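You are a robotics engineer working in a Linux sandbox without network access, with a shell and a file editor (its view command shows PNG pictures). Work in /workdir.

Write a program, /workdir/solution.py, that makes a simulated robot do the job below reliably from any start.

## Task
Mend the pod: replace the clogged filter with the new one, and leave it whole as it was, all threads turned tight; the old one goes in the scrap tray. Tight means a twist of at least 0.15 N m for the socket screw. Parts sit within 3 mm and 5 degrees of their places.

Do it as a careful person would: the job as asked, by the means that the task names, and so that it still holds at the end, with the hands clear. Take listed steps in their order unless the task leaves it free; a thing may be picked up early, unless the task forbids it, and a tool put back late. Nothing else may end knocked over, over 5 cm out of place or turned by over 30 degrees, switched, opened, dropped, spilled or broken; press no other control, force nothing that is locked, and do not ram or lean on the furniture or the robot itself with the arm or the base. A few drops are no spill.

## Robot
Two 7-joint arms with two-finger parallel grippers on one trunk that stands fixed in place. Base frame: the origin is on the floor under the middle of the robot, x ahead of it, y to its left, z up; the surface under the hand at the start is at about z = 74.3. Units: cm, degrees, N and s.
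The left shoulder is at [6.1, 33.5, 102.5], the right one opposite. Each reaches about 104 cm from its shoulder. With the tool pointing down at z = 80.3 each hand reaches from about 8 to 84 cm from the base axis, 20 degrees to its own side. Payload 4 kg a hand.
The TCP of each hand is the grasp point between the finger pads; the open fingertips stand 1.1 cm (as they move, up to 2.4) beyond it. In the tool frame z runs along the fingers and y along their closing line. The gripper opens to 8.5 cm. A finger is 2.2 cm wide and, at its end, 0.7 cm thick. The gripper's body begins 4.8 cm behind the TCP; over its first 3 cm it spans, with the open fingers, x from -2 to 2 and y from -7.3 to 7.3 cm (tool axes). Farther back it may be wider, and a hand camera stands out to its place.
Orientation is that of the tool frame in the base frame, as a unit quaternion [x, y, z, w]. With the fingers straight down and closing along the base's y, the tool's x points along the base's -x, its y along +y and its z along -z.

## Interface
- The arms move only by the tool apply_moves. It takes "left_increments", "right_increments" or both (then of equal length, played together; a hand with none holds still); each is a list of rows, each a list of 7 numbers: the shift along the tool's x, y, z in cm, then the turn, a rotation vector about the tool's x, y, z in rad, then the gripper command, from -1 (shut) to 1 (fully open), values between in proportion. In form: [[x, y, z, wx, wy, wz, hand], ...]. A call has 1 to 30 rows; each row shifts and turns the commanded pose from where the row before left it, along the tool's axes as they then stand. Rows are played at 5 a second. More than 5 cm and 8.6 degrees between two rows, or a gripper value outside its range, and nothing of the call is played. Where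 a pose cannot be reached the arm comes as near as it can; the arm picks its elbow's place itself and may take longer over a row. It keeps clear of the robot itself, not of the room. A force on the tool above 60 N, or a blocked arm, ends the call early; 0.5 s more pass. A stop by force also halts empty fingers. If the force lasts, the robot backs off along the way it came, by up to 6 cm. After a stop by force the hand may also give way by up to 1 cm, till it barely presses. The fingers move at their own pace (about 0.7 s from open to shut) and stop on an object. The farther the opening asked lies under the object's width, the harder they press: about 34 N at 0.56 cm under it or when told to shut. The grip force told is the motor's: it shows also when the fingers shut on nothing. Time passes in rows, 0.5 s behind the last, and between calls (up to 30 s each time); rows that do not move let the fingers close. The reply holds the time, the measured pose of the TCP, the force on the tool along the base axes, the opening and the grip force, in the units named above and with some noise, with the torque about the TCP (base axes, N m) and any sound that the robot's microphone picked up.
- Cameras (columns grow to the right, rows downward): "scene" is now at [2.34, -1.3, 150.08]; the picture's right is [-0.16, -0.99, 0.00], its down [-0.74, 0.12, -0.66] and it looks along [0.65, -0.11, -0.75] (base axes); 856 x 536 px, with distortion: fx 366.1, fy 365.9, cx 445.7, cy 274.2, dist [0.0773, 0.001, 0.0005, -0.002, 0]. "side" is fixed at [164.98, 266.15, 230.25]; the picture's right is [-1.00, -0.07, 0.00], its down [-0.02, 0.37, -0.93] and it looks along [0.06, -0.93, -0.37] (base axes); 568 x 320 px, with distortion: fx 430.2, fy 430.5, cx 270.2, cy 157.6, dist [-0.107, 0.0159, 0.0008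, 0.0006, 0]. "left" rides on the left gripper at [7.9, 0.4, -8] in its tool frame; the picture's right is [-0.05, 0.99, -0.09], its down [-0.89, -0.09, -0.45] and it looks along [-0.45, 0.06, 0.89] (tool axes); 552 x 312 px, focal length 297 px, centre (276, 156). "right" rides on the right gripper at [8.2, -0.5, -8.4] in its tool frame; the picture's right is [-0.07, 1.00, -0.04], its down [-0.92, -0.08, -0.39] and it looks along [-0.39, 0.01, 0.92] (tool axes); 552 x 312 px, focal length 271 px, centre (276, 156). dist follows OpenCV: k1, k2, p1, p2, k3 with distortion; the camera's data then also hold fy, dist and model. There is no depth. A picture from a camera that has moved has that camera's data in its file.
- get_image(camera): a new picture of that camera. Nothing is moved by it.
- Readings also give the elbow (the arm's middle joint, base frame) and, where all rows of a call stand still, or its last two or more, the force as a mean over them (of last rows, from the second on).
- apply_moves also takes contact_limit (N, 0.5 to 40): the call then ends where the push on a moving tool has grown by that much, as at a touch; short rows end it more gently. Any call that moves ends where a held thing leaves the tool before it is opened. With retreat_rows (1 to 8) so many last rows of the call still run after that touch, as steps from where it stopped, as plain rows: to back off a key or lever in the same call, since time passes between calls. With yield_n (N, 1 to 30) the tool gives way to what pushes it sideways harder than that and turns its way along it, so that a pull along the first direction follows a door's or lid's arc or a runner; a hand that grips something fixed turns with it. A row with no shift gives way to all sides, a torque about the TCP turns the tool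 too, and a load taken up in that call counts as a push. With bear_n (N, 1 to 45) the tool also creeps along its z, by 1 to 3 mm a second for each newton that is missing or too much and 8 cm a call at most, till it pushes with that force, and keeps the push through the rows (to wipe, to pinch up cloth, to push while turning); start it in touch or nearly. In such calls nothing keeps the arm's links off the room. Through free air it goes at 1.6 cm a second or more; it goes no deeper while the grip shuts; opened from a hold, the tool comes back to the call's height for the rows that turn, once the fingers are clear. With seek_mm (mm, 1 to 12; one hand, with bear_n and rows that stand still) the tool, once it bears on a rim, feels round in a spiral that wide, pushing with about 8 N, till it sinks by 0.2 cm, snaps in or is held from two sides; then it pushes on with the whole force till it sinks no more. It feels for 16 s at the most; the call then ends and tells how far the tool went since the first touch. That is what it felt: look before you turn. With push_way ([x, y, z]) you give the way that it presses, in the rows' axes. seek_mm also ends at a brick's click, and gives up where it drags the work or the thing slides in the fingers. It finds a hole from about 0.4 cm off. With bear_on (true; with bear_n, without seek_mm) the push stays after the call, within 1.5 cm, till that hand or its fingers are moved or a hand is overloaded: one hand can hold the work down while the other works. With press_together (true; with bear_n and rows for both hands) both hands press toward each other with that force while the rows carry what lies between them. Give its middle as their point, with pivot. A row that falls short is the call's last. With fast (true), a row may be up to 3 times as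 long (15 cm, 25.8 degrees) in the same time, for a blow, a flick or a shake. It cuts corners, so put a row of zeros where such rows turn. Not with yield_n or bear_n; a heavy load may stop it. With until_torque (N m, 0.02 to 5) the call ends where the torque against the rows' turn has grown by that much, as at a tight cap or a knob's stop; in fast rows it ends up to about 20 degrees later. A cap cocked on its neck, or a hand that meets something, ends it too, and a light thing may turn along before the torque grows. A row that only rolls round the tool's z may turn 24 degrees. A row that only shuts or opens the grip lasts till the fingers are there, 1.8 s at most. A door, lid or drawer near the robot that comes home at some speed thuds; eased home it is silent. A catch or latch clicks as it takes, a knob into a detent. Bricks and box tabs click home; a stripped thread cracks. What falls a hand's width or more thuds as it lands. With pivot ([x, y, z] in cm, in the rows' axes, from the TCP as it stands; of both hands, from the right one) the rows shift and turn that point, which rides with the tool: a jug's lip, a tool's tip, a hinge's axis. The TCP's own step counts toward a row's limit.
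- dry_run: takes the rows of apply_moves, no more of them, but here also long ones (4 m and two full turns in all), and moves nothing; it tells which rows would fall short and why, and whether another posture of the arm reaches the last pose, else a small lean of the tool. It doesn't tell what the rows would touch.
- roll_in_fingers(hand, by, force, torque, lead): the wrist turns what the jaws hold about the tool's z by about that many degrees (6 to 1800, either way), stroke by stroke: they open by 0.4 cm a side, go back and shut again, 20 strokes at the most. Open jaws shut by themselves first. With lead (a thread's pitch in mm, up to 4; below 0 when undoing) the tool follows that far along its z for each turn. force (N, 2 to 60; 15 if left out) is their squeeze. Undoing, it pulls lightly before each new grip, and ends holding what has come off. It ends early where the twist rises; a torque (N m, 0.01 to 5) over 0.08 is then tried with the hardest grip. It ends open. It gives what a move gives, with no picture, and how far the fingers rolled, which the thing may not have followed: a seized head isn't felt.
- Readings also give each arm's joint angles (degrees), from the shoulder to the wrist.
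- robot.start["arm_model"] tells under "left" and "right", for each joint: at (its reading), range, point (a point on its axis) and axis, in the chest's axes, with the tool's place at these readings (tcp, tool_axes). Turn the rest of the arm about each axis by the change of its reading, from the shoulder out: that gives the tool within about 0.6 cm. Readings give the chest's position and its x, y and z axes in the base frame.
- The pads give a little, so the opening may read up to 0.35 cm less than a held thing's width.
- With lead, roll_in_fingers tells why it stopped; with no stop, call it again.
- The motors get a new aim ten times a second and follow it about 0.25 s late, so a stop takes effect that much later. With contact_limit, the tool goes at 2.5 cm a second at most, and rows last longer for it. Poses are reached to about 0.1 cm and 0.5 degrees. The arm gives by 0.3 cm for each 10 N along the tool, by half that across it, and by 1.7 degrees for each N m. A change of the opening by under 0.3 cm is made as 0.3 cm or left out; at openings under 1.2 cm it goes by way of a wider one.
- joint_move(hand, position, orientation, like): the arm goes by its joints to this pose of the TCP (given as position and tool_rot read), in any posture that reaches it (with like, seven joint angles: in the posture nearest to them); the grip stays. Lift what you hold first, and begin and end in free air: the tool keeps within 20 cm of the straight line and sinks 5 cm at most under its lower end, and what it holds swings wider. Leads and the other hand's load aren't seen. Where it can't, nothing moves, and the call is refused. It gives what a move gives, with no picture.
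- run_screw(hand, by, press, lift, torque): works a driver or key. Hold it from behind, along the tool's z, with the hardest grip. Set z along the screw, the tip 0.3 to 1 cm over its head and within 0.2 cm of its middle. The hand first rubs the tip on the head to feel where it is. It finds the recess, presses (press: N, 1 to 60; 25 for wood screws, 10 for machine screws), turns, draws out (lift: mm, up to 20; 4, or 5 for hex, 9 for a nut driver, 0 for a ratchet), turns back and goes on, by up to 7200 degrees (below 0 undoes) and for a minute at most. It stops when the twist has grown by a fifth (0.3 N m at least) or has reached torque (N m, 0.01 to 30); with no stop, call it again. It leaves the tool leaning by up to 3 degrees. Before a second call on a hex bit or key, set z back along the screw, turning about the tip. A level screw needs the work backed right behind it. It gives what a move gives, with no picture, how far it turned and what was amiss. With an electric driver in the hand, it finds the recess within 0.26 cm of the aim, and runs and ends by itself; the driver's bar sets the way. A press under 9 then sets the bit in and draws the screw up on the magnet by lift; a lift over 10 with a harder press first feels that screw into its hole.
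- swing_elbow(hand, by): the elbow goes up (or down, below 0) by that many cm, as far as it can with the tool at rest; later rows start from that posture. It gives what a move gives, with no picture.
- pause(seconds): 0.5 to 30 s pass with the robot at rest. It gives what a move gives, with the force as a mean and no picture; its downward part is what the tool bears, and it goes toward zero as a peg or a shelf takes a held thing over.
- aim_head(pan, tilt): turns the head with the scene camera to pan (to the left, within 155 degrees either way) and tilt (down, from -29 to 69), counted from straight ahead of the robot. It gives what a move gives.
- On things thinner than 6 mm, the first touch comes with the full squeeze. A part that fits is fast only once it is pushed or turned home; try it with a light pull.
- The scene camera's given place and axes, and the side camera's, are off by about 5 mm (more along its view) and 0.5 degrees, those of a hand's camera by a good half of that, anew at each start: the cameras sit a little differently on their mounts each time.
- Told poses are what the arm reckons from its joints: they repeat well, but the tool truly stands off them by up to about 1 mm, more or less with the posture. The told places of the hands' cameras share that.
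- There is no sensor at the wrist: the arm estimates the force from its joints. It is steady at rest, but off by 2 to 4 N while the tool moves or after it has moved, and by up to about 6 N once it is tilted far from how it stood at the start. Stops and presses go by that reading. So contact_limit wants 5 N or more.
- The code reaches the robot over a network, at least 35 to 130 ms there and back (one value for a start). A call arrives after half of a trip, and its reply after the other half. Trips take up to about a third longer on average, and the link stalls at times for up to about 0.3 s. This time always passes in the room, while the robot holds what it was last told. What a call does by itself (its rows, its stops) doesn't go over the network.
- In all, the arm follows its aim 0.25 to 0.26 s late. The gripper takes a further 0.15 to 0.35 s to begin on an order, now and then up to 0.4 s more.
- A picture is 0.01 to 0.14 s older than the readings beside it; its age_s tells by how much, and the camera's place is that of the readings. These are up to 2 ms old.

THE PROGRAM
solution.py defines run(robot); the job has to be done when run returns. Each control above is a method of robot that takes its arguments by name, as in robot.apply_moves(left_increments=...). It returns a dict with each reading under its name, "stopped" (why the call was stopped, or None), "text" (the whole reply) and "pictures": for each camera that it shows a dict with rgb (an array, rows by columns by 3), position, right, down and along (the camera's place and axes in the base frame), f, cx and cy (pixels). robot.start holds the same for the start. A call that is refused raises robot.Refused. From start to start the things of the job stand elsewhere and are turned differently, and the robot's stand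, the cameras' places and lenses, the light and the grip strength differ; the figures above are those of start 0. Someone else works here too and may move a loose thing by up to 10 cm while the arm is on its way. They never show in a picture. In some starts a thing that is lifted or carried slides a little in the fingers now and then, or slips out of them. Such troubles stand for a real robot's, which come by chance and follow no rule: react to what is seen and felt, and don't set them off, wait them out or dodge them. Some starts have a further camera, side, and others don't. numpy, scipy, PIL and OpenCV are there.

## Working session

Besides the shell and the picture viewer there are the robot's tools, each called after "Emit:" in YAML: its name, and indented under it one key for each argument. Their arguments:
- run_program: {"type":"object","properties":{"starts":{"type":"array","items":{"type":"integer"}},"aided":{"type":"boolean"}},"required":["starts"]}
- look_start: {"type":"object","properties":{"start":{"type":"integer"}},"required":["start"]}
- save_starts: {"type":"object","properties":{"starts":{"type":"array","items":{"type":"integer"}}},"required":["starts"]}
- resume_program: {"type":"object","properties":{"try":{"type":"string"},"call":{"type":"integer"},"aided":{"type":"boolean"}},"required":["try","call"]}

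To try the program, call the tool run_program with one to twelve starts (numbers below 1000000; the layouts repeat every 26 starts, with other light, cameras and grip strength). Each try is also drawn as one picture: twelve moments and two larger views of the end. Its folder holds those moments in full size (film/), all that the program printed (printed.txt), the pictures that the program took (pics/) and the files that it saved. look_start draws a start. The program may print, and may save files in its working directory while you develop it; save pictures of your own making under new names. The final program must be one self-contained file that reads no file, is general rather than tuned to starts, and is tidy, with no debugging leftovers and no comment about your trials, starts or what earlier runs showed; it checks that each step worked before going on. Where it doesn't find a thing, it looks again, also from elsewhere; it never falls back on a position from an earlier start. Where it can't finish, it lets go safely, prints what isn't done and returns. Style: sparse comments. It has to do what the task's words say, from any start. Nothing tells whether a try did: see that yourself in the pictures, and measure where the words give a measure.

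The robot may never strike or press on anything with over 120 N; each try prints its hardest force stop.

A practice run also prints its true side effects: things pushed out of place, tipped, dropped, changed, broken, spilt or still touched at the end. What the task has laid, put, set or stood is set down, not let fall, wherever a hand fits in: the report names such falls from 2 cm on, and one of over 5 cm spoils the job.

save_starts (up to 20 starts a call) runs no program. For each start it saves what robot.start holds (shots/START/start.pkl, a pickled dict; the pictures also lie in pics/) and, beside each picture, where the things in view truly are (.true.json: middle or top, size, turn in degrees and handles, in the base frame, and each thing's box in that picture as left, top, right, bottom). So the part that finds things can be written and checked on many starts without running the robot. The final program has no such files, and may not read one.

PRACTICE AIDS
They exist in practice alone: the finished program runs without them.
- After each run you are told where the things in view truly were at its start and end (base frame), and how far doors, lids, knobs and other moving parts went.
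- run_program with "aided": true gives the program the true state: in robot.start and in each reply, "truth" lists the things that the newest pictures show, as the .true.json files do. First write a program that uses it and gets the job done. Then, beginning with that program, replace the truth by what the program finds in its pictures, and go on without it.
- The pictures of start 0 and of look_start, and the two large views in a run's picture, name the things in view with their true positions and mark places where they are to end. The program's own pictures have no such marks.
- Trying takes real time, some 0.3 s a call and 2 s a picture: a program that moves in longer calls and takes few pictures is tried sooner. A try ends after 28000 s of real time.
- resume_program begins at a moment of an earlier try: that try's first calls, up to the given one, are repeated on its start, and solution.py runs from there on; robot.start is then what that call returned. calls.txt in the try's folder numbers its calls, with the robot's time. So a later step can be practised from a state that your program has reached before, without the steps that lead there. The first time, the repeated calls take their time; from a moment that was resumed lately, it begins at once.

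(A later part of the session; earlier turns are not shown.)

Emit:
run_program:
  starts: [28,30,32,33,34,39,41,62,52,55,57,63]
  aided: true

```text
start 28: the program ran to its end; ended at 793 s after 425 calls; force stops 0; side effects: pod valve on the floor; picture: runs/037_start28/film.png
truly, at the start (base frame, cm): new filter middle [79.1, -7.3, 76.2], turned 169.0 degrees; suction plate middle [68.0, 16.4, 82.5], turned -75.0 degrees; socket screw middle [66.4, 22.5, 81.4], turned -75.0 degrees; socket screw middle [69.6, 10.3, 81.4], turned -75.0 degrees; scrap tray top [68.5, -17.6, 75.1], turned -71.0 degrees; tee handle hex key middle [59.8, 45.8, 81.0], turned -75.0 degrees; scrap tray middle [68.5, -17.6, 76.2], turned -71.0 degrees
truly, at the end (base frame, cm): new filter middle [79.1, -7.3, 76.2], turned 169.0 degrees; suction plate middle [54.1, 2.0, 76.3], turned -76.0 degrees; socket screw middle [61.3, 40.3, 79.8], turned 165.0 degrees; socket screw middle [62.3, 36.6, 79.8], turned 63.0 degrees; clogged filter middle [68.0, 16.4, 80.8], turned -75.0 degrees; scrap tray top [68.5, -17.6, 75.1], turned -71.0 degrees; tee handle hex key middle [59.8, 45.7, 81.0], turned -75.0 degrees
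Trying again: the left arm was stopped on its way.
Trying again: the key has shifted in the fingers.
Trying again: the touch valve slipped out of the fingers.
Stopped: the touch valve is nowhere to be seen. Not done: take off the touch valve; put the clogged filter in the scrap tray; fit the new filter; fit the touch valve; fit the suction plate; put in the first screw; put in the second screw; tighten the screws and put the key back.
t 793.2 calls 425 cpu 127

start 30: the program ran to its end; ended at 1559 s after 560 calls; force stops 0; side effects: none; picture: runs/037_start30/film.png
truly, at the start (base frame, cm): new filter middle [53.7, 17.2, 75.6], turned 99.0 degrees; suction plate middle [67.8, 22.1, 81.9], turned -83.0 degrees; socket screw middle [67.0, 28.3, 80.8], turned -83.0 degrees; socket screw middle [68.6, 15.8, 80.8], turned -83.0 degrees; scrap tray top [83.6, -0.2, 74.5], turned -8.0 degrees; tee handle hex key middle [63.4, 52.3, 80.4], turned -83.0 degrees
truly, at the end (base frame, cm): new filter middle [36.2, 30.4, 75.6], turned 16.0 degrees; touch valve middle [35.6, 33.8, 75.0], turned -159.0 degrees; suction plate middle [51.9, 2.0, 75.7], turned -82.0 degrees; socket screw middle [64.1, 46.7, 79.2], turned 165.0 degrees; socket screw middle [64.7, 42.9, 79.2], turned 65.0 degrees; clogged filter middle [67.8, 22.1, 80.2], turned -83.0 degrees; scrap tray top [84.3, -0.3, 74.5], turned -8.0 degrees; tee handle hex key middle [63.3, 52.3, 80.4], turned -82.0 degrees
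Trying again: the suction plate slipped out of the fingers.
Trying again: the touch valve slipped out of the fingers.
Trying again: the touch valve is not where it should be.
Trying again: the touch valve is not where it should be.
Trying again: the touch valve is not where it should be.
Trying again: the touch valve is not where it should be.
Trying again: the touch valve is not where it should be.
Trying again: the touch valve is not where it should be.
Trying again: the touch valve is not where it should be.
Trying again: the touch valve is not where it should be.
Trying again: the touch valve is not where it should be.
Stopped: the touch valve is not where it should be. Not done: take off the touch valve; put the clogged filter in the scrap tray; fit the new filter; fit the touch valve; fit the suction plate; put in the first screw; put in the second screw; tighten the screws and put the key back.
t 1559.3 calls 560 cpu 760

start 32: the program ran to its end; ended at 1830 s after 1231 calls; force stops 0; side effects: none; picture: runs/037_start32/film.png
truly, at the start (base frame, cm): new filter middle [56.8, -0.8, 74.6], turned -176.0 degrees; touch valve middle [68.1, 23.9, 81.6], turned -87.0 degrees; suction plate middle [68.1, 23.9, 81.0], turned -87.0 degrees; socket screw middle [67.8, 30.2, 79.9], turned -87.0 degrees; socket screw middle [68.5, 17.6, 79.9], turned -87.0 degrees; scrap tray top [73.4, 2.1, 73.5], turned -81.0 degrees; tee handle hex key middle [65.9, 54.3, 79.4], turned -87.0 degrees; scrap tray middle [73.4, 2.1, 74.6], turned -81.0 degrees
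truly, at the end (base frame, cm): suction plate middle [68.1, 23.9, 81.0], turned -86.0 degrees; socket screw middle [68.5, 17.6, 79.9], turned 158.0 degrees; clogged filter middle [73.5, 2.1, 75.0], turned -82.0 degrees; scrap tray top [73.4, 2.1, 73.5], turned -81.0 degrees; tee handle hex key middle [65.9, 54.3, 79.4], turned -86.0 degrees
Trying again: the hex key slipped out of the fingers.
Trying again: the left arm was stopped on its way.
Trying again: the hex key is not where it should be.
Trying again: the key has shifted in the fingers.
Trying again: the socket screw slipped out of the fingers.
Trying again: the new filter slipped out of the fingers.
Trying again: the new filter cannot be put there as it is held.
Trying again: the suction plate slipped out of the fingers.
Trying again: the socket screw slipped out of the fingers.
Trying again: the hex key slipped out of the fingers.
Trying again: the key has shifted in the fingers.
The pod is mended.
t 1829.8 calls 1231 cpu 267

start 33: the program ran to its end; ended at 2306 s after 1855 calls; force stops 0; side effects: none; picture: runs/037_start33/film.png
truly, at the start (base frame, cm): new filter middle [71.7, 27.9, 75.1], turned 160.0 degrees; touch valve middle [66.9, 15.1, 82.0], turned -80.0 degrees; suction plate middle [66.9, 15.1, 81.4], turned -80.0 degrees; socket screw middle [65.8, 21.3, 80.3], turned -80.0 degrees; socket screw middle [68.0, 8.9, 80.3], turned -80.0 degrees; scrap tray top [69.9, -20.4, 74.0], turned -106.0 degrees; tee handle hex key middle [61.1, 45.1, 79.9], turned -80.0 degrees; scrap tray middle [69.9, -20.4, 75.1], turned -106.0 degrees
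truly, at the end (base frame, cm): new filter middle [66.9, 15.2, 79.7], turned 175.0 degrees; suction plate middle [66.9, 15.2, 81.4], turned -80.0 degrees; socket screw middle [65.8, 21.3, 80.3], turned -54.0 degrees; socket screw middle [68.0, 8.9, 80.3], turned 116.0 degrees; clogged filter middle [69.9, -20.3, 75.5], turned 84.0 degrees; scrap tray top [69.9, -20.4, 74.0], turned -106.0 degrees; tee handle hex key middle [61.1, 45.0, 79.9], turned -80.0 degrees
Trying again: the clogged filter slipped out of the fingers.
Trying again: the clogged filter is not where it should be.
Trying again: the new filter slipped out of the fingers.
Trying again: the suction plate slipped out of the fingers.
Trying again: the socket screw slipped out of the fingers.
Trying again: the hex key slipped out of the fingers.
Trying again: the hex key did not go down into its place.
Trying again: the hex key did not go down into its place.
Trying again: the hex key slipped out of the fingers.
The pod is mended.
t 2306.2 calls 1855 cpu 201

start 34: the program ran to its end; ended at 1474 s after 536 calls; force stops 0; side effects: none; picture: runs/037_start34/film.png
truly, at the start (base frame, cm): new filter middle [53.4, 16.5, 76.0], turned 65.0 degrees; suction plate middle [66.6, 20.6, 82.4], turned -88.0 degrees; socket screw middle [66.4, 26.9, 81.3], turned -88.0 degrees; socket screw middle [66.9, 14.3, 81.3], turned -88.0 degrees; scrap tray top [65.3, -2.0, 75.0], turned 47.0 degrees; tee handle hex key middle [65.1, 51.1, 80.8], turned -88.0 degrees; scrap tray middle [65.3, -2.0, 76.1], turned 47.0 degrees
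truly, at the end (base frame, cm): 
Trying again: the hex key slipped out of the fingers.
Trying again: the hex key is not where it should be.
Trying again: the suction plate slipped out of the fingers.
Trying again: the suction plate is not where it should be.
Trying again: the suction plate is not where it should be.
Trying again: the suction plate is not where it should be.
Trying again: the suction plate is not where it should be.
Trying again: the suction plate is not where it should be.
Trying again: the suction plate is not where it should be.
Trying again: the suction plate is not where it should be.
Trying again: the suction plate is not where it should be.
Trying again: the suction plate is not where it should be.
Stopped: the suction plate is not where it should be. Not done: take off the suction plate; take off the touch valve; put the clogged filter in the scrap tray; fit the new filter; fit the touch valve; fit the suction plate; put in the first screw; put in the second screw; tighten the screws and put the key back.
t 1474.4 calls 536 cpu 804

start 39: the program ran to its end; ended at 2034 s after 1608 calls; force stops 0; side effects: none; picture: runs/037_start39/film.png
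truly, at the start (base frame, cm): new filter middle [81.6, 17.0, 76.1], turned 172.0 degrees; suction plate middle [71.2, 26.5, 82.5], turned -76.0 degrees; socket screw middle [69.7, 32.6, 81.4], turned -76.0 degrees; scrap tray top [56.5, 10.4, 75.1], turned -139.0 degrees; tee handle hex key middle [63.4, 56.0, 80.9], turned -76.0 degrees; scrap tray middle [56.5, 10.4, 76.2], turned -139.0 degrees
truly, at the end (base frame, cm): new filter middle [71.2, 26.5, 80.7], turned 126.0 degrees; suction plate middle [71.2, 26.4, 82.5], turned -76.0 degrees; clogged filter middle [56.5, 10.4, 76.6], turned -49.0 degrees; scrap tray top [56.5, 10.4, 75.1], turned -139.0 degrees; tee handle hex key middle [63.4, 56.0, 80.9], turned 104.0 degrees
Trying again: the hex key slipped out of the fingers.
Trying again: the hex key did not go down into its place.
Trying again: the socket screw slipped out of the fingers.
Trying again: the suction plate slipped out of the fingers.
Trying again: the hex key slipped out of the fingers.
Trying again: the hex key did not go down into its place.
The pod is mended.
t 2033.7 calls 1608 cpu 232

start 41: the program ran to its end; ended at 1901 s after 1058 calls; force stops 0; side effects: none; picture: runs/037_start41/film.png
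truly, at the start (base frame, cm): new filter middle [72.1, 47.3, 75.0], turned 167.0 degrees; touch valve middle [66.2, 27.3, 82.0], turned -83.0 degrees; suction plate middle [66.2, 27.3, 81.4], turned -83.0 degrees; socket screw middle [65.5, 33.6, 80.3], turned -83.0 degrees; socket screw middle [67.0, 21.1, 80.3], turned -83.0 degrees; scrap tray top [53.8, 11.8, 74.0], turned 71.0 degrees; tee handle hex key middle [62.1, 57.5, 79.8], turned -83.0 degrees; scrap tray middle [53.8, 11.8, 75.2], turned 71.0 degrees
truly, at the end (base frame, cm): new filter middle [66.3, 27.3, 79.6], turned 114.0 degrees; suction plate middle [66.3, 27.3, 81.4], turned -83.0 degrees; socket screw middle [67.0, 21.1, 80.3], turned -66.0 degrees; clogged filter middle [53.6, 11.9, 75.5], turned -58.0 degrees; scrap tray top [53.8, 11.8, 74.0], turned 71.0 degrees; tee handle hex key middle [62.1, 57.6, 79.8], turned -83.0 degrees
Trying again: the hex key slipped out of the fingers.
Trying again: the suction plate slipped out of the fingers.
Trying again: the fingers did not close on the suction plate.
Trying again: the touch valve slipped out of the fingers.
Trying again: the clogged filter slipped out of the fingers.
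The pod is mended.
t 1901.0 calls 1058 cpu 511

start 62: the program ran to its end; ended at 2136 s after 1088 calls; force stops 0; side effects: pod plate was dropped, not set down; picture: runs/037_start62/film.png
truly, at the start (base frame, cm): new filter middle [64.3, 1.4, 75.6], turned 146.0 degrees; suction plate middle [70.6, -9.2, 81.9], turned -98.0 degrees; socket screw middle [71.5, -3.0, 80.8], turned -98.0 degrees; socket screw middle [69.6, -15.5, 80.8], turned -98.0 degrees; scrap tray top [58.1, -42.1, 74.5], turned -119.0 degrees; scrap tray middle [58.1, -42.1, 75.6], turned -119.0 degrees; tee handle hex key middle [74.6, 21.0, 80.4], turned -98.0 degrees
truly, at the end (base frame, cm): new filter middle [63.1, 2.0, 75.6], turned 151.0 degrees; touch valve middle [70.6, -9.3, 82.5], turned -96.0 degrees; suction plate middle [58.9, -3.6, 76.0], turned -111.0 degrees; socket screw middle [73.9, 15.6, 79.2], turned -69.0 degrees; socket screw middle [61.9, 11.9, 75.1], turned 98.0 degrees; clogged filter middle [70.6, -9.2, 80.2], turned -98.0 degrees; scrap tray top [58.1, -42.1, 74.5], turned -119.0 degrees; scrap tray middle [58.1, -42.1, 75.6], turned -119.0 degrees
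Trying again: the hex key slipped out of the fingers.
Trying again: the hex key is not where it should be.
Trying again: the key has shifted in the fingers.
Trying again: the key has shifted in the fingers.
Trying again: the socket screw slipped out of the fingers.
Trying again: the socket screw is not where it should be.
Trying again: the socket screw cannot be put there as it is held.
Trying again: the suction plate slipped out of the fingers.
Trying again: the suction plate is not where it should be.
Trying again: the suction plate is not where it should be.
Trying again: the suction plate is not where it should be.
Trying again: the suction plate is not where it should be.
Trying again: the suction plate is not where it should be.
Trying again: the suction plate is not where it should be.
Trying again: the suction plate is not where it should be.
Trying again: the suction plate is not where it should be.
Trying again: the suction plate is not where it should be.
Stopped: the suction plate is not where it should be. Not done: take off the suction plate; take off the touch valve; put the clogged filter in the scrap tray; fit the new filter; fit the touch valve; fit the suction plate; put in the first screw; put in the second screw; tighten the screws and put the key back.
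t 2135.8 calls 1088 cpu 589

start 52: the program ran to its end; ended at 3629 s after 2747 calls; force stops 0; side effects: none; picture: runs/037_start52/film.png
truly, at the start (base frame, cm): new filter middle [67.8, -27.1, 75.8], turned -43.0 degrees; suction plate middle [69.9, -2.7, 82.1], turned -100.0 degrees; socket screw middle [71.0, 3.5, 81.0], turned -100.0 degrees; socket screw middle [68.8, -8.9, 81.0], turned -100.0 degrees; scrap tray top [58.6, -19.1, 74.7], turned 148.0 degrees; tee handle hex key middle [74.6, 27.4, 80.6], turned -100.0 degrees; scrap tray middle [58.6, -19.1, 75.7], turned 148.0 degrees
truly, at the end (base frame, cm): new filter middle [69.9, -2.7, 80.4], turned 155.0 degrees; suction plate middle [69.9, -2.7, 82.1], turned -100.0 degrees; socket screw middle [71.0, 3.5, 81.0], turned -33.0 degrees; clogged filter middle [58.6, -19.1, 76.2], turned -163.0 degrees; scrap tray top [58.6, -19.1, 74.7], turned 148.0 degrees
Trying again: the socket screw slipped out of the fingers.
Trying again: the suction plate slipped out of the fingers.
Trying again: the touch valve slipped out of the fingers.
Trying again: the touch valve is not where it should be.
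Trying again: the touch valve is not where it should be.
Trying again: the touch valve is not where it should be.
Trying again: the touch valve is not where it should be.
Trying again: the clogged filter slipped out of the fingers.
Trying again: the new filter slipped out of the fingers.
Trying again: the new filter is not where it should be.
Trying again: the touch valve slipped out of the fingers.
Trying again: the left arm was stopped on its way.
Trying again: the socket screw slipped out of the fingers.
Trying again: the hex key slipped out of the fingers.
Trying again: the hex key did not go down into its place.
Trying again: the hex key did not go down into its place.
The pod is mended.
t 3628.8 calls 2746 cpu 666

start 55: the program ran to its end; ended at 1530 s after 991 calls; force stops 0; side effects: none; picture: runs/037_start55/film.png
truly, at the start (base frame, cm): new filter middle [69.1, -10.5, 75.7], turned -29.0 degrees; suction plate middle [66.4, 15.2, 82.1], turned -82.0 degrees; socket screw middle [65.6, 21.4, 81.0], turned -82.0 degrees; socket screw middle [67.2, 8.9, 81.0], turned -82.0 degrees; scrap tray top [56.5, -6.4, 74.6], turned -88.0 degrees; scrap tray middle [56.5, -6.4, 75.7], turned -88.0 degrees; tee handle hex key middle [61.9, 45.3, 80.5], turned -82.0 degrees
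truly, at the end (base frame, cm): suction plate middle [66.4, 15.2, 82.1], turned -83.0 degrees; socket screw middle [65.6, 21.4, 81.0], turned -115.0 degrees; socket screw middle [67.2, 8.9, 81.0], turned 160.0 degrees; clogged filter middle [56.5, -6.5, 76.1], turned -58.0 degrees; scrap tray top [56.5, -6.4, 74.6], turned -88.0 degrees; tee handle hex key middle [61.8, 45.3, 80.5], turned -82.0 degrees
Trying again: the key has shifted in the fingers.
Trying again: the socket screw slipped out of the fingers.
Trying again: the touch valve slipped out of the fingers.
Trying again: the new filter slipped out of the fingers.
Trying again: the socket screw slipped out of the fingers.
Trying again: the socket screw slipped out of the fingers.
Trying again: the socket screw slipped out of the fingers.
Trying again: the hex key slipped out of the fingers.
The pod is mended.
t 1530.4 calls 991 cpu 199

start 57: the program ran to its end; ended at 2917 s after 1410 calls; force stops 0; side effects: none; picture: runs/037_start57/film.png
truly, at the start (base frame, cm): new filter middle [71.4, 29.8, 75.8], turned -138.0 degrees; suction plate middle [70.9, 13.7, 82.1], turned -80.0 degrees; socket screw middle [69.7, 19.9, 81.0], turned -80.0 degrees; socket screw middle [72.0, 7.5, 81.0], turned -80.0 degrees; scrap tray top [73.8, -19.4, 74.7], turned -95.0 degrees; tee handle hex key middle [65.0, 43.6, 80.6], turned -80.0 degrees; scrap tray middle [73.8, -19.4, 75.8], turned -95.0 degrees
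truly, at the end (base frame, cm): new filter middle [70.9, 13.7, 80.4], turned 86.0 degrees; suction plate middle [70.9, 13.7, 82.1], turned -80.0 degrees; socket screw middle [69.7, 19.9, 81.5], turned -56.0 degrees; socket screw middle [71.5, 7.6, 81.9], turned 35.0 degrees; clogged filter middle [73.8, -19.4, 76.2], turned -100.0 degrees; scrap tray top [73.8, -19.4, 74.7], turned -95.0 degrees; tee handle hex key middle [65.0, 43.6, 80.6], turned 100.0 degrees
Trying again: the hex key slipped out of the fingers.
Trying again: the hex key is not where it should be.
Trying again: the key has shifted in the fingers.
Trying again: the socket screw slipped out of the fingers.
Trying again: the left arm was stopped on its way.
Trying again: the clogged filter slipped out of the fingers.
Trying again: the new filter slipped out of the fingers.
Trying again: the touch valve is not where it should be.
Trying again: the left arm was stopped on its way.
Trying again: the socket screw slipped out of the fingers.
Trying again: the socket screw is not where it should be.
Trying again: the socket screw is not where it should be.
Trying again: the socket screw is not where it should be.
Trying again: the socket screw is not where it should be.
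Trying again: the socket screw is not where it should be.
Trying again: no hand gets at the socket screw.
Trying again: no hand gets at the socket screw.
Trying again: the socket screw is not where it should be.
Trying again: the socket screw is not where it should be.
Stopped: the socket screw is not where it should be. Not done: put in the second screw; tighten the screws and put the key back.
t 2917.1 calls 1410 cpu 913

start 63: the program ran to its end; ended at 1037 s after 538 calls; force stops 0; side effects: none; picture: runs/037_start63/film.png
truly, at the start (base frame, cm): suction plate middle [70.0, 16.6, 82.2], turned -84.0 degrees; socket screw middle [69.4, 22.9, 81.1], turned -84.0 degrees; socket screw middle [70.6, 10.3, 81.1], turned -84.0 degrees; scrap tray top [67.3, -16.3, 74.7], turned -66.0 degrees; tee handle hex key middle [66.5, 46.9, 80.6], turned -84.0 degrees; scrap tray middle [67.3, -16.3, 75.8], turned -66.0 degrees
truly, at the end (base frame, cm): new filter middle [76.3, 19.4, 75.8], turned -56.0 degrees; suction plate middle [54.0, 3.9, 76.0], turned -84.0 degrees; socket screw middle [67.2, 41.3, 79.5], turned 126.0 degrees; socket screw middle [67.6, 37.4, 79.5], turned 54.0 degrees; clogged filter middle [69.9, 16.6, 80.4], turned -84.0 degrees; scrap tray top [67.3, -16.3, 74.7], turned -66.0 degrees; tee handle hex key middle [66.4, 46.9, 80.6], turned -85.0 degrees
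Trying again: the key could not be turned.
Trying again: the key could not be turned.
Trying again: the touch valve slipped out of the fingers.
Stopped: the touch valve is nowhere to be seen. Not done: take off the touch valve; put the clogged filter in the scrap tray; fit the new filter; fit the touch valve; fit the suction plate; put in the first screw; put in the second screw; tighten the screws and put the key back.
t 1036.6 calls 538 cpu 196
```

```bash
cd /workdir && ls && wc -l src/*.py && cat src/a_geometry.py src/b_vision.py
```

```text
allloc.py
allloc.txt
build.py
d_col.py
d_parts.py
d_parts2.py
d_pod.py
dev.py
df.py
e1.py
e10.py
e11.py
e12.py
e2.py
e3.py
e4.py
e5.py
e6.py
e7.py
e8.py
e9.py
ed.py
ev.sh
findonly.py
inj.sh
inject.py
lg.sh
lib0.py
lib1.py
locsum.py
lv.py
mont.py
pics
pk.sh
pq.py
runs
shots
sl.py
slides.py
so.py
solution.py
src
src_v1
src_v2
src_v3
src_v4
src_v5
src_v6
start0
sv.py
t1.py
t10.py
t11.py
t12.py
t2.py
t3.py
t3_key.txt
t3_new.txt
t3_plate.txt
t3_screw.txt
t3_valve.txt
t4.py
t5.py
t6.py
t7.py
t8.py
t9.py
t_find.py
tc.sh
tr.py
tu.sh
xb.sh
xl.py
xo.sh
xt.py
   70 src/a_geometry.py
  250 src/b_vision.py
  177 src/c_things.py
  245 src/d_arm.py
  286 src/e_bench.py
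  484 src/f_handling.py
  337 src/g_job.py
   55 src/z_dev.py
 1904 total
"""Replaces the clogged filter of the vacuum pod. Lengths in cm, angles in degrees; poses are 4 x 4 matrices."""
from contextlib import contextmanager, suppress
from copy import copy
from dataclasses import dataclass, replace
from functools import cache
from itertools import chain, product

import cv2
import numpy as np
from scipy.spatial import ConvexHull
from scipy.spatial.transform import Rotation

X, Y, Z = np.eye(3)


# ---------------------------------------------------------------- geometry

def shift(x=0.0, y=0.0, z=0.0):
    pose = np.eye(4)
    pose[:3, 3] = x, y, z
    return pose


def turn(vector):
    pose = np.eye(4)
    pose[:3, :3] = cv2.Rodrigues(np.radians(np.asarray(vector, float)))[0]
    return pose


def turn_of(pose):
    return np.degrees(Rotation.from_matrix(pose[:3, :3]).as_rotvec())


def turn_about(point, vector):
    return shift(*point) @ turn(vector) @ shift(*-np.asarray(point))


def upright(point, yaw=0.0):
    return shift(*point) @ turn(Z * yaw)


def nudge(step):
    return shift(*step[:3]) @ turn(step[3:])


def step_of(pose):
    return np.r_[pose[:3, 3], turn_of(pose)]


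def carry(pose, points):
    return np.asarray(points) @ pose[:3, :3].T + pose[:3, 3]


def place_of(pose):
    return pose[:3, 3].copy()


def yaw_of(pose):
    return np.degrees(np.arctan2(-pose[0, 1], pose[1, 1]))


def tilt_of(pose):
    return np.degrees(np.arccos(np.clip(pose[2, 2], -1, 1)))


def wrap(angle, period=360.0):
    return (angle + period / 2) % period - period / 2


inv, norm = np.linalg.inv, np.linalg.norm
from a_geometry import *
# ---------------------------------------------------------------- shapes and their edges in pictures

def block(half_x, half_y, low, high):
    return np.array(list(product((-half_x, half_x), (-half_y, half_y), (low, high))), float)


def circle(diameter, z, y=0.0, sides=24):
    angles = np.arange(sides) * 2 * np.pi / sides
    radius = diameter / 2 / np.cos(np.pi / sides)
    return np.c_[radius * np.cos(angles), y + radius * np.sin(angles), np.full(sides, z)]


def drum(diameter, low, high, y=0.0, sides=24):
    return np.r_[circle(diameter, low, y, sides), circle(diameter, high, y, sides)]


def grid(half, step):
    ticks = np.arange(-round(half / step), round(half / step) + 1) * step
    return np.array([(x, y, 0.0) for x in ticks for y in ticks])


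class Shape:
    """Convex solids, and outlines on their upward faces, as points along their edges."""

    def __init__(self, solids, outlines=(), spacing=0.5):
        self.solids, self.corners = solids, np.concatenate(solids)
        self.middle = (solids[0].min(0) + solids[0].max(0)) / 2
        self.core = self.middle + 0.75 * (solids[0] - self.middle)
        self.size = norm(np.ptp(self.corners, axis=0))
        hulls = [ConvexHull(corners) for corners in solids]
        self.planes = [np.unique(hull.equations.round(6), axis=0) for hull in hulls]
        edges = [(a, b, Z, Z, True) for loop in outlines for a, b in zip(loop, np.roll(loop, 1, 0))]
        for corners, hull in zip(solids, hulls):
            for i, others in enumerate(hull.neighbors):
                for j in others[others > i]:
                    first, second = hull.equations[[i, j], :3]
                    if first @ second < 0.9999:
                        a, b = corners[np.intersect1d(hull.simplices[i], hull.simplices[j])]
                        edges.append((a, b, first, second, first @ second < 0.8))
        samples = []
        for a, b, first, second, sharp in edges:
            count = int(np.ceil(norm(b - a) / spacing))
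            samples += [np.r_[a + (b - a) * (k + 0.5) / count, (b - a) / norm(b - a), first, second, sharp]
                        for k in range(count)]
        samples = np.array(samples)
        self.points, self.ways = samples[:, :3], samples[:, 3:6]
        self.faces, self.sharp = samples[:, 6:12].reshape(-1, 2, 3), samples[:, 12] > 0

    def distance(self, points, most):
        """About how far the nearest of the points is from the shape; negative inside."""
        near = points[((points > self.corners.min(0) - most) & (points < self.corners.max(0) + most)).all(1)]
        return min((near @ planes[:, :3].T + planes[:, 3]).max(1).min(initial=most) for planes in self.planes)

    def hides(self, points, eye):
        hidden = np.zeros(len(points), bool)
        for planes in self.planes:
            depth = points @ planes[:, :3].T + planes[:, 3] + 0.01
            slope = (eye - points) @ planes[:, :3].T + 1e-12
            crossing = -depth / slope
            enter = np.where(slope < 0, crossing, 0).max(1, initial=0)
            hidden |= enter < np.where(slope > 0, crossing, 1).min(1, initial=1)
        return hidden

    def edges_from(self, eye):
        facing = np.einsum("ijk,ik->ij", self.faces, eye - self.points) > 0
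        chosen = np.flatnonzero(np.where(self.sharp, facing.any(1), facing[:, 0] != facing[:, 1]))
        return chosen[~self.hides(self.points[chosen], eye)]


def gap(shape, pose, obstacles, most=5.0):
    """The room, up to most, between a shape and the nearest of the (shape, pose) obstacles."""
    room = most
    for other, other_pose in obstacles:
        relative = inv(other_pose) @ pose
        apart = other.distance(carry(relative, np.r_[shape.points, shape.corners]), most)
        if apart < most:
            room = min(room, apart, shape.distance(carry(inv(relative), np.r_[other.points, other.corners]), most))
    return room


def hidden(points, eye, obstacles):
    behind = np.zeros(len(points), bool)
    for shape, pose in obstacles:
        back = inv(pose)
        behind[~behind] = shape.hides(carry(back, points[~behind]), carry(back, eye))
    return behind


def moved(shape, first, second):
    return norm(carry(first - second, shape.core), axis=1).max()


def sample(image, pixels):
    flat = pixels.clip(-99, 9999).reshape(len(pixels), -1, 2).astype(np.float32)
    return cv2.remap(image, flat, None, cv2.INTER_LINEAR).reshape(*pixels.shape[:-1], -1)


class View:
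    """A picture, its camera's pose, and the (shape, pose) screens that may stand in the way."""

    def __init__(self, picture):
        self.rgb = picture["rgb"]  #DEV
        self.image = cv2.GaussianBlur(picture["rgb"].astype(np.float32), (0, 0), 0.7)
        self.size = np.array(self.image.shape[1::-1])
        self.camera = shift(*picture["position"])
        axes = np.c_[picture["right"], picture["down"], picture["along"]]
        self.camera[:3, :3] = Rotation.from_matrix(axes).as_matrix()
        self.focal = np.array([picture["f"], picture.get("fy") or picture["f"]])
        self.centre = np.array([picture["cx"], picture["cy"]]) - 0.5
        self.lens = picture.get("dist")
        self.hands, self.screens, self.grains = [], [], {}

    def project(self, points, camera=None):
        local = carry(inv(self.camera if camera is None else camera), points)
        depth = np.maximum(local[..., 2], 0.5)
        x, y = local[..., 0] / depth, local[..., 1] / depth
        if self.lens is not None:
            k1, k2, p1, p2, k3 = self.lens[:5]
            r2 = np.minimum(x * x + y * y, 3)
            gain = 1 + r2 * (k1 + r2 * (k2 + r2 * k3))
            x, y = (x * gain + 2 * p1 * x * y + p2 * (r2 + 2 * x * x),
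                    y * gain + 2 * p2 * x * y + p1 * (r2 + 2 * y * y))
        return np.stack([x, y], -1) * self.focal + self.centre

    def on_level(self, pixels, z):
        flat = (np.asarray(pixels, float).reshape(-1, 2) - self.centre) / self.focal
        if self.lens is not None and len(flat):
            flat = cv2.undistortPoints(flat[:, None], np.eye(3), np.asarray(self.lens, float))[:, 0]
        rays = np.c_[flat, np.ones(len(flat))] @ self.camera[:3, :3].T
        return place_of(self.camera) + rays * (z - self.camera[2, 3]) / np.minimum(rays[:, 2:], -0.01)

    def scale(self, pose):
        """Pixels to the centimetre at that place."""
        return self.focal[0] / max(carry(inv(self.camera), place_of(pose))[2], 5)

    def sees(self, points):
        pixels = self.project(points)
        free = ((pixels > 3) & (pixels < self.size - 4)).all(-1)
        free[free] = ~hidden(points[free], place_of(self.camera), self.screens)
        return free

    def silhouette(self, corners):
        outline = cv2.convexHull(self.project(corners).clip(-9999, 9999).round().astype(np.int32))
        return cv2.fillConvexPoly(np.zeros(self.size[::-1], np.uint8), outline, 1)

    def edges(self, shape, pose):
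        """The shape's visible edge points, their pixels and normals, and their share of those facing the camera."""
        facing = shape.edges_from(carry(inv(pose), place_of(self.camera)))
        chosen = facing[self.sees(carry(pose, shape.points[facing]))]
        points = shape.points[chosen]
        pixels = self.project(carry(pose, points))
        along = self.project(carry(pose, points + 0.01 * shape.ways[chosen])) - pixels
        normals = along[:, ::-1] * [1, -1] / (norm(along, axis=1, keepdims=True) + 1e-12)
        return points, pixels, normals, len(chosen) / max(len(facing), 1)

    def grain(self, blur):
        """Edge direction at each pixel as a doubled angle; its length is near 1 on a clear edge."""
        if blur not in self.grains:
            if blur:
                self.grains[blur] = cv2.GaussianBlur(self.grain(0), (0, 0), blur)
            else:
                log = np.log(self.image + 25)
                gx, gy = cv2.Scharr(log, -1, 1, 0) / 32, cv2.Scharr(log, -1, 0, 1) / 32
                xx, xy, yy = (gx * gx).sum(2), (gx * gy).sum(2), (gy * gy).sum(2)
                self.grains[0] = np.dstack([xx - yy, 2 * xy]) / (xx + yy + 0.05 ** 2)[..., None]
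        return self.grains[blur]

    def discount_screens(self):
        """Weakens the edges that the screens account for."""
        weights = np.ones(self.size[::-1], np.float32)
        for shape, pose in self.screens:
            _, pixels, normals, _ = self.edges(shape, pose)
            along = normals[:, ::-1] * [1, -1] * self.scale(pose) / 3
            cv2.polylines(weights, np.stack([pixels - along, pixels + along], 1).round().astype(np.int32), 0, 0.4, 4)
        self.grains = {0: self.grain(0) * weights[..., None]}

    def scores(self, shape, pose, offsets, blur=0, most=200000):
        """How well the edges match (0 to 1) for the pose shifted by each of the offsets."""
        points, _, normals, share = self.edges(shape, pose)
        if len(points) < 12:
            return np.zeros(len(offsets))
        every = min(len(points) * len(offsets) // most, len(points) // 60) + 1
        across, down = normals[::every].T
        grain = sample(self.grain(round(blur)), self.project(carry(pose, points[::every]) + offsets[:, None]))
        return (grain * np.c_[across ** 2 - down ** 2, 2 * across * down]).sum(2).mean(1) * min(1.0, share / 0.4)

    def slide(self, shape, pose, offsets, blur=0):
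        """The best score among the pose's shifted copies, and that copy."""
        scores = self.scores(shape, pose, offsets, blur)
        return scores.max(), shift(*offsets[scores.argmax()] * scores.any()) @ pose

    def match(self, shape, pose):
        return self.scores(shape, pose, np.zeros((1, 3)))[0]

    def nearest_edges(self, pixels, normals, reach):
        """Offset along each normal to the likeliest edge, and how clear that edge is."""
        steps = np.arange(-np.ceil(reach) - 1, np.ceil(reach) + 1.1, 0.5)
        lines = pixels[:, None] + steps[:, None] * normals[:, None]
        side = (normals[:, ::-1] * [1, -1])[:, None]
        profile = sum(sample(self.image, (lines + k * side).clip(0, self.size - 1)) for k in (-1, 0, 1)) / 3
        slope = norm(profile[:, 2:] - profile[:, :-2], axis=2)
        before, here, after = slope[:, :-2], slope[:, 1:-1], slope[:, 2:]
        contrast = here / (profile[:, 2:-2].mean(2) + 25)
        clear = np.where((here >= before) & (here > after), contrast ** 2 / (contrast ** 2 + 0.07 ** 2), 0)
        best = np.arange(len(pixels)), np.argmax(clear * np.exp(-(steps[2:-2] / reach) ** 2), 1)
        peak = (before - after)[best] / np.minimum((before - 2 * here + after)[best], -1e-6)
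        return steps[2:-2][best[1]] + 0.25 * peak.clip(-1, 1), clear[best]

    def hues(self, table):
        """Redness, blueness and brightness of each pixel, as logarithms and relative to the table top."""
        spots = self.on_level(list(product(range(5, self.size[0], 12), range(5, self.size[1], 12))), table)
        spots = spots[self.sees(spots) & within_reach(spots)]
        red, green, blue = np.log(self.image + 12).transpose(2, 0, 1)
        hues = np.dstack([red - green, blue - green, green])
        return hues - np.median(sample(hues, self.project(spots)) if len(spots) else hues.reshape(-1, 3), 0)


def within_reach(points):
    return (points[..., 0] > 38) & (abs(points[..., 1]) < 72) & (norm(points[..., :2] * [1, 0.8], axis=-1) < 105)


def fit(views, shape, pose, freedom, frame=None, reach=6):
    """Moves the pose until the shape's edges lie on those that the pictures show within reach pixels.

    freedom holds the expected errors along and about the axes of frame, by default a level one at the pose.
    """
    frame = shift(*place_of(pose)) if frame is None else frame
    pose = inv(frame) @ pose
    ways = np.diag(freedom)[np.flatnonzero(freedom)]
    state = np.zeros(len(ways))
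    for reach in np.geomspace(max(reach, 2), 1.5, 4 + int(2 * np.log(max(reach, 2)))):
        now = frame @ nudge(state @ ways) @ pose
        nearby = [frame @ nudge(state @ ways + 1e-3 * way) @ pose for way in ways]
        rows = []
        for view in views:
            points, pixels, normals, _ = view.edges(shape, now)
            if len(points):
                slopes = [((view.project(carry(near, points)) - pixels) * normals).sum(1) * 1e3 for near in nearby]
                rows.append(np.array([*view.nearest_edges(pixels, normals, reach), *slopes]))
        if not rows:
            break
        rows = np.concatenate(rows, 1)
        offsets, clear, slopes = rows[0], rows[1], rows[2:]
        step = np.zeros(len(ways))
        for _ in range(4):
            weighted = slopes * clear / (1 + ((step @ slopes - offsets) / (0.5 * reach)) ** 2) ** 2
            step = np.linalg.solve(weighted @ slopes.T + np.eye(len(ways)), weighted @ offsets - state)
        state += step
    return frame @ nudge(state @ ways) @ pose
```

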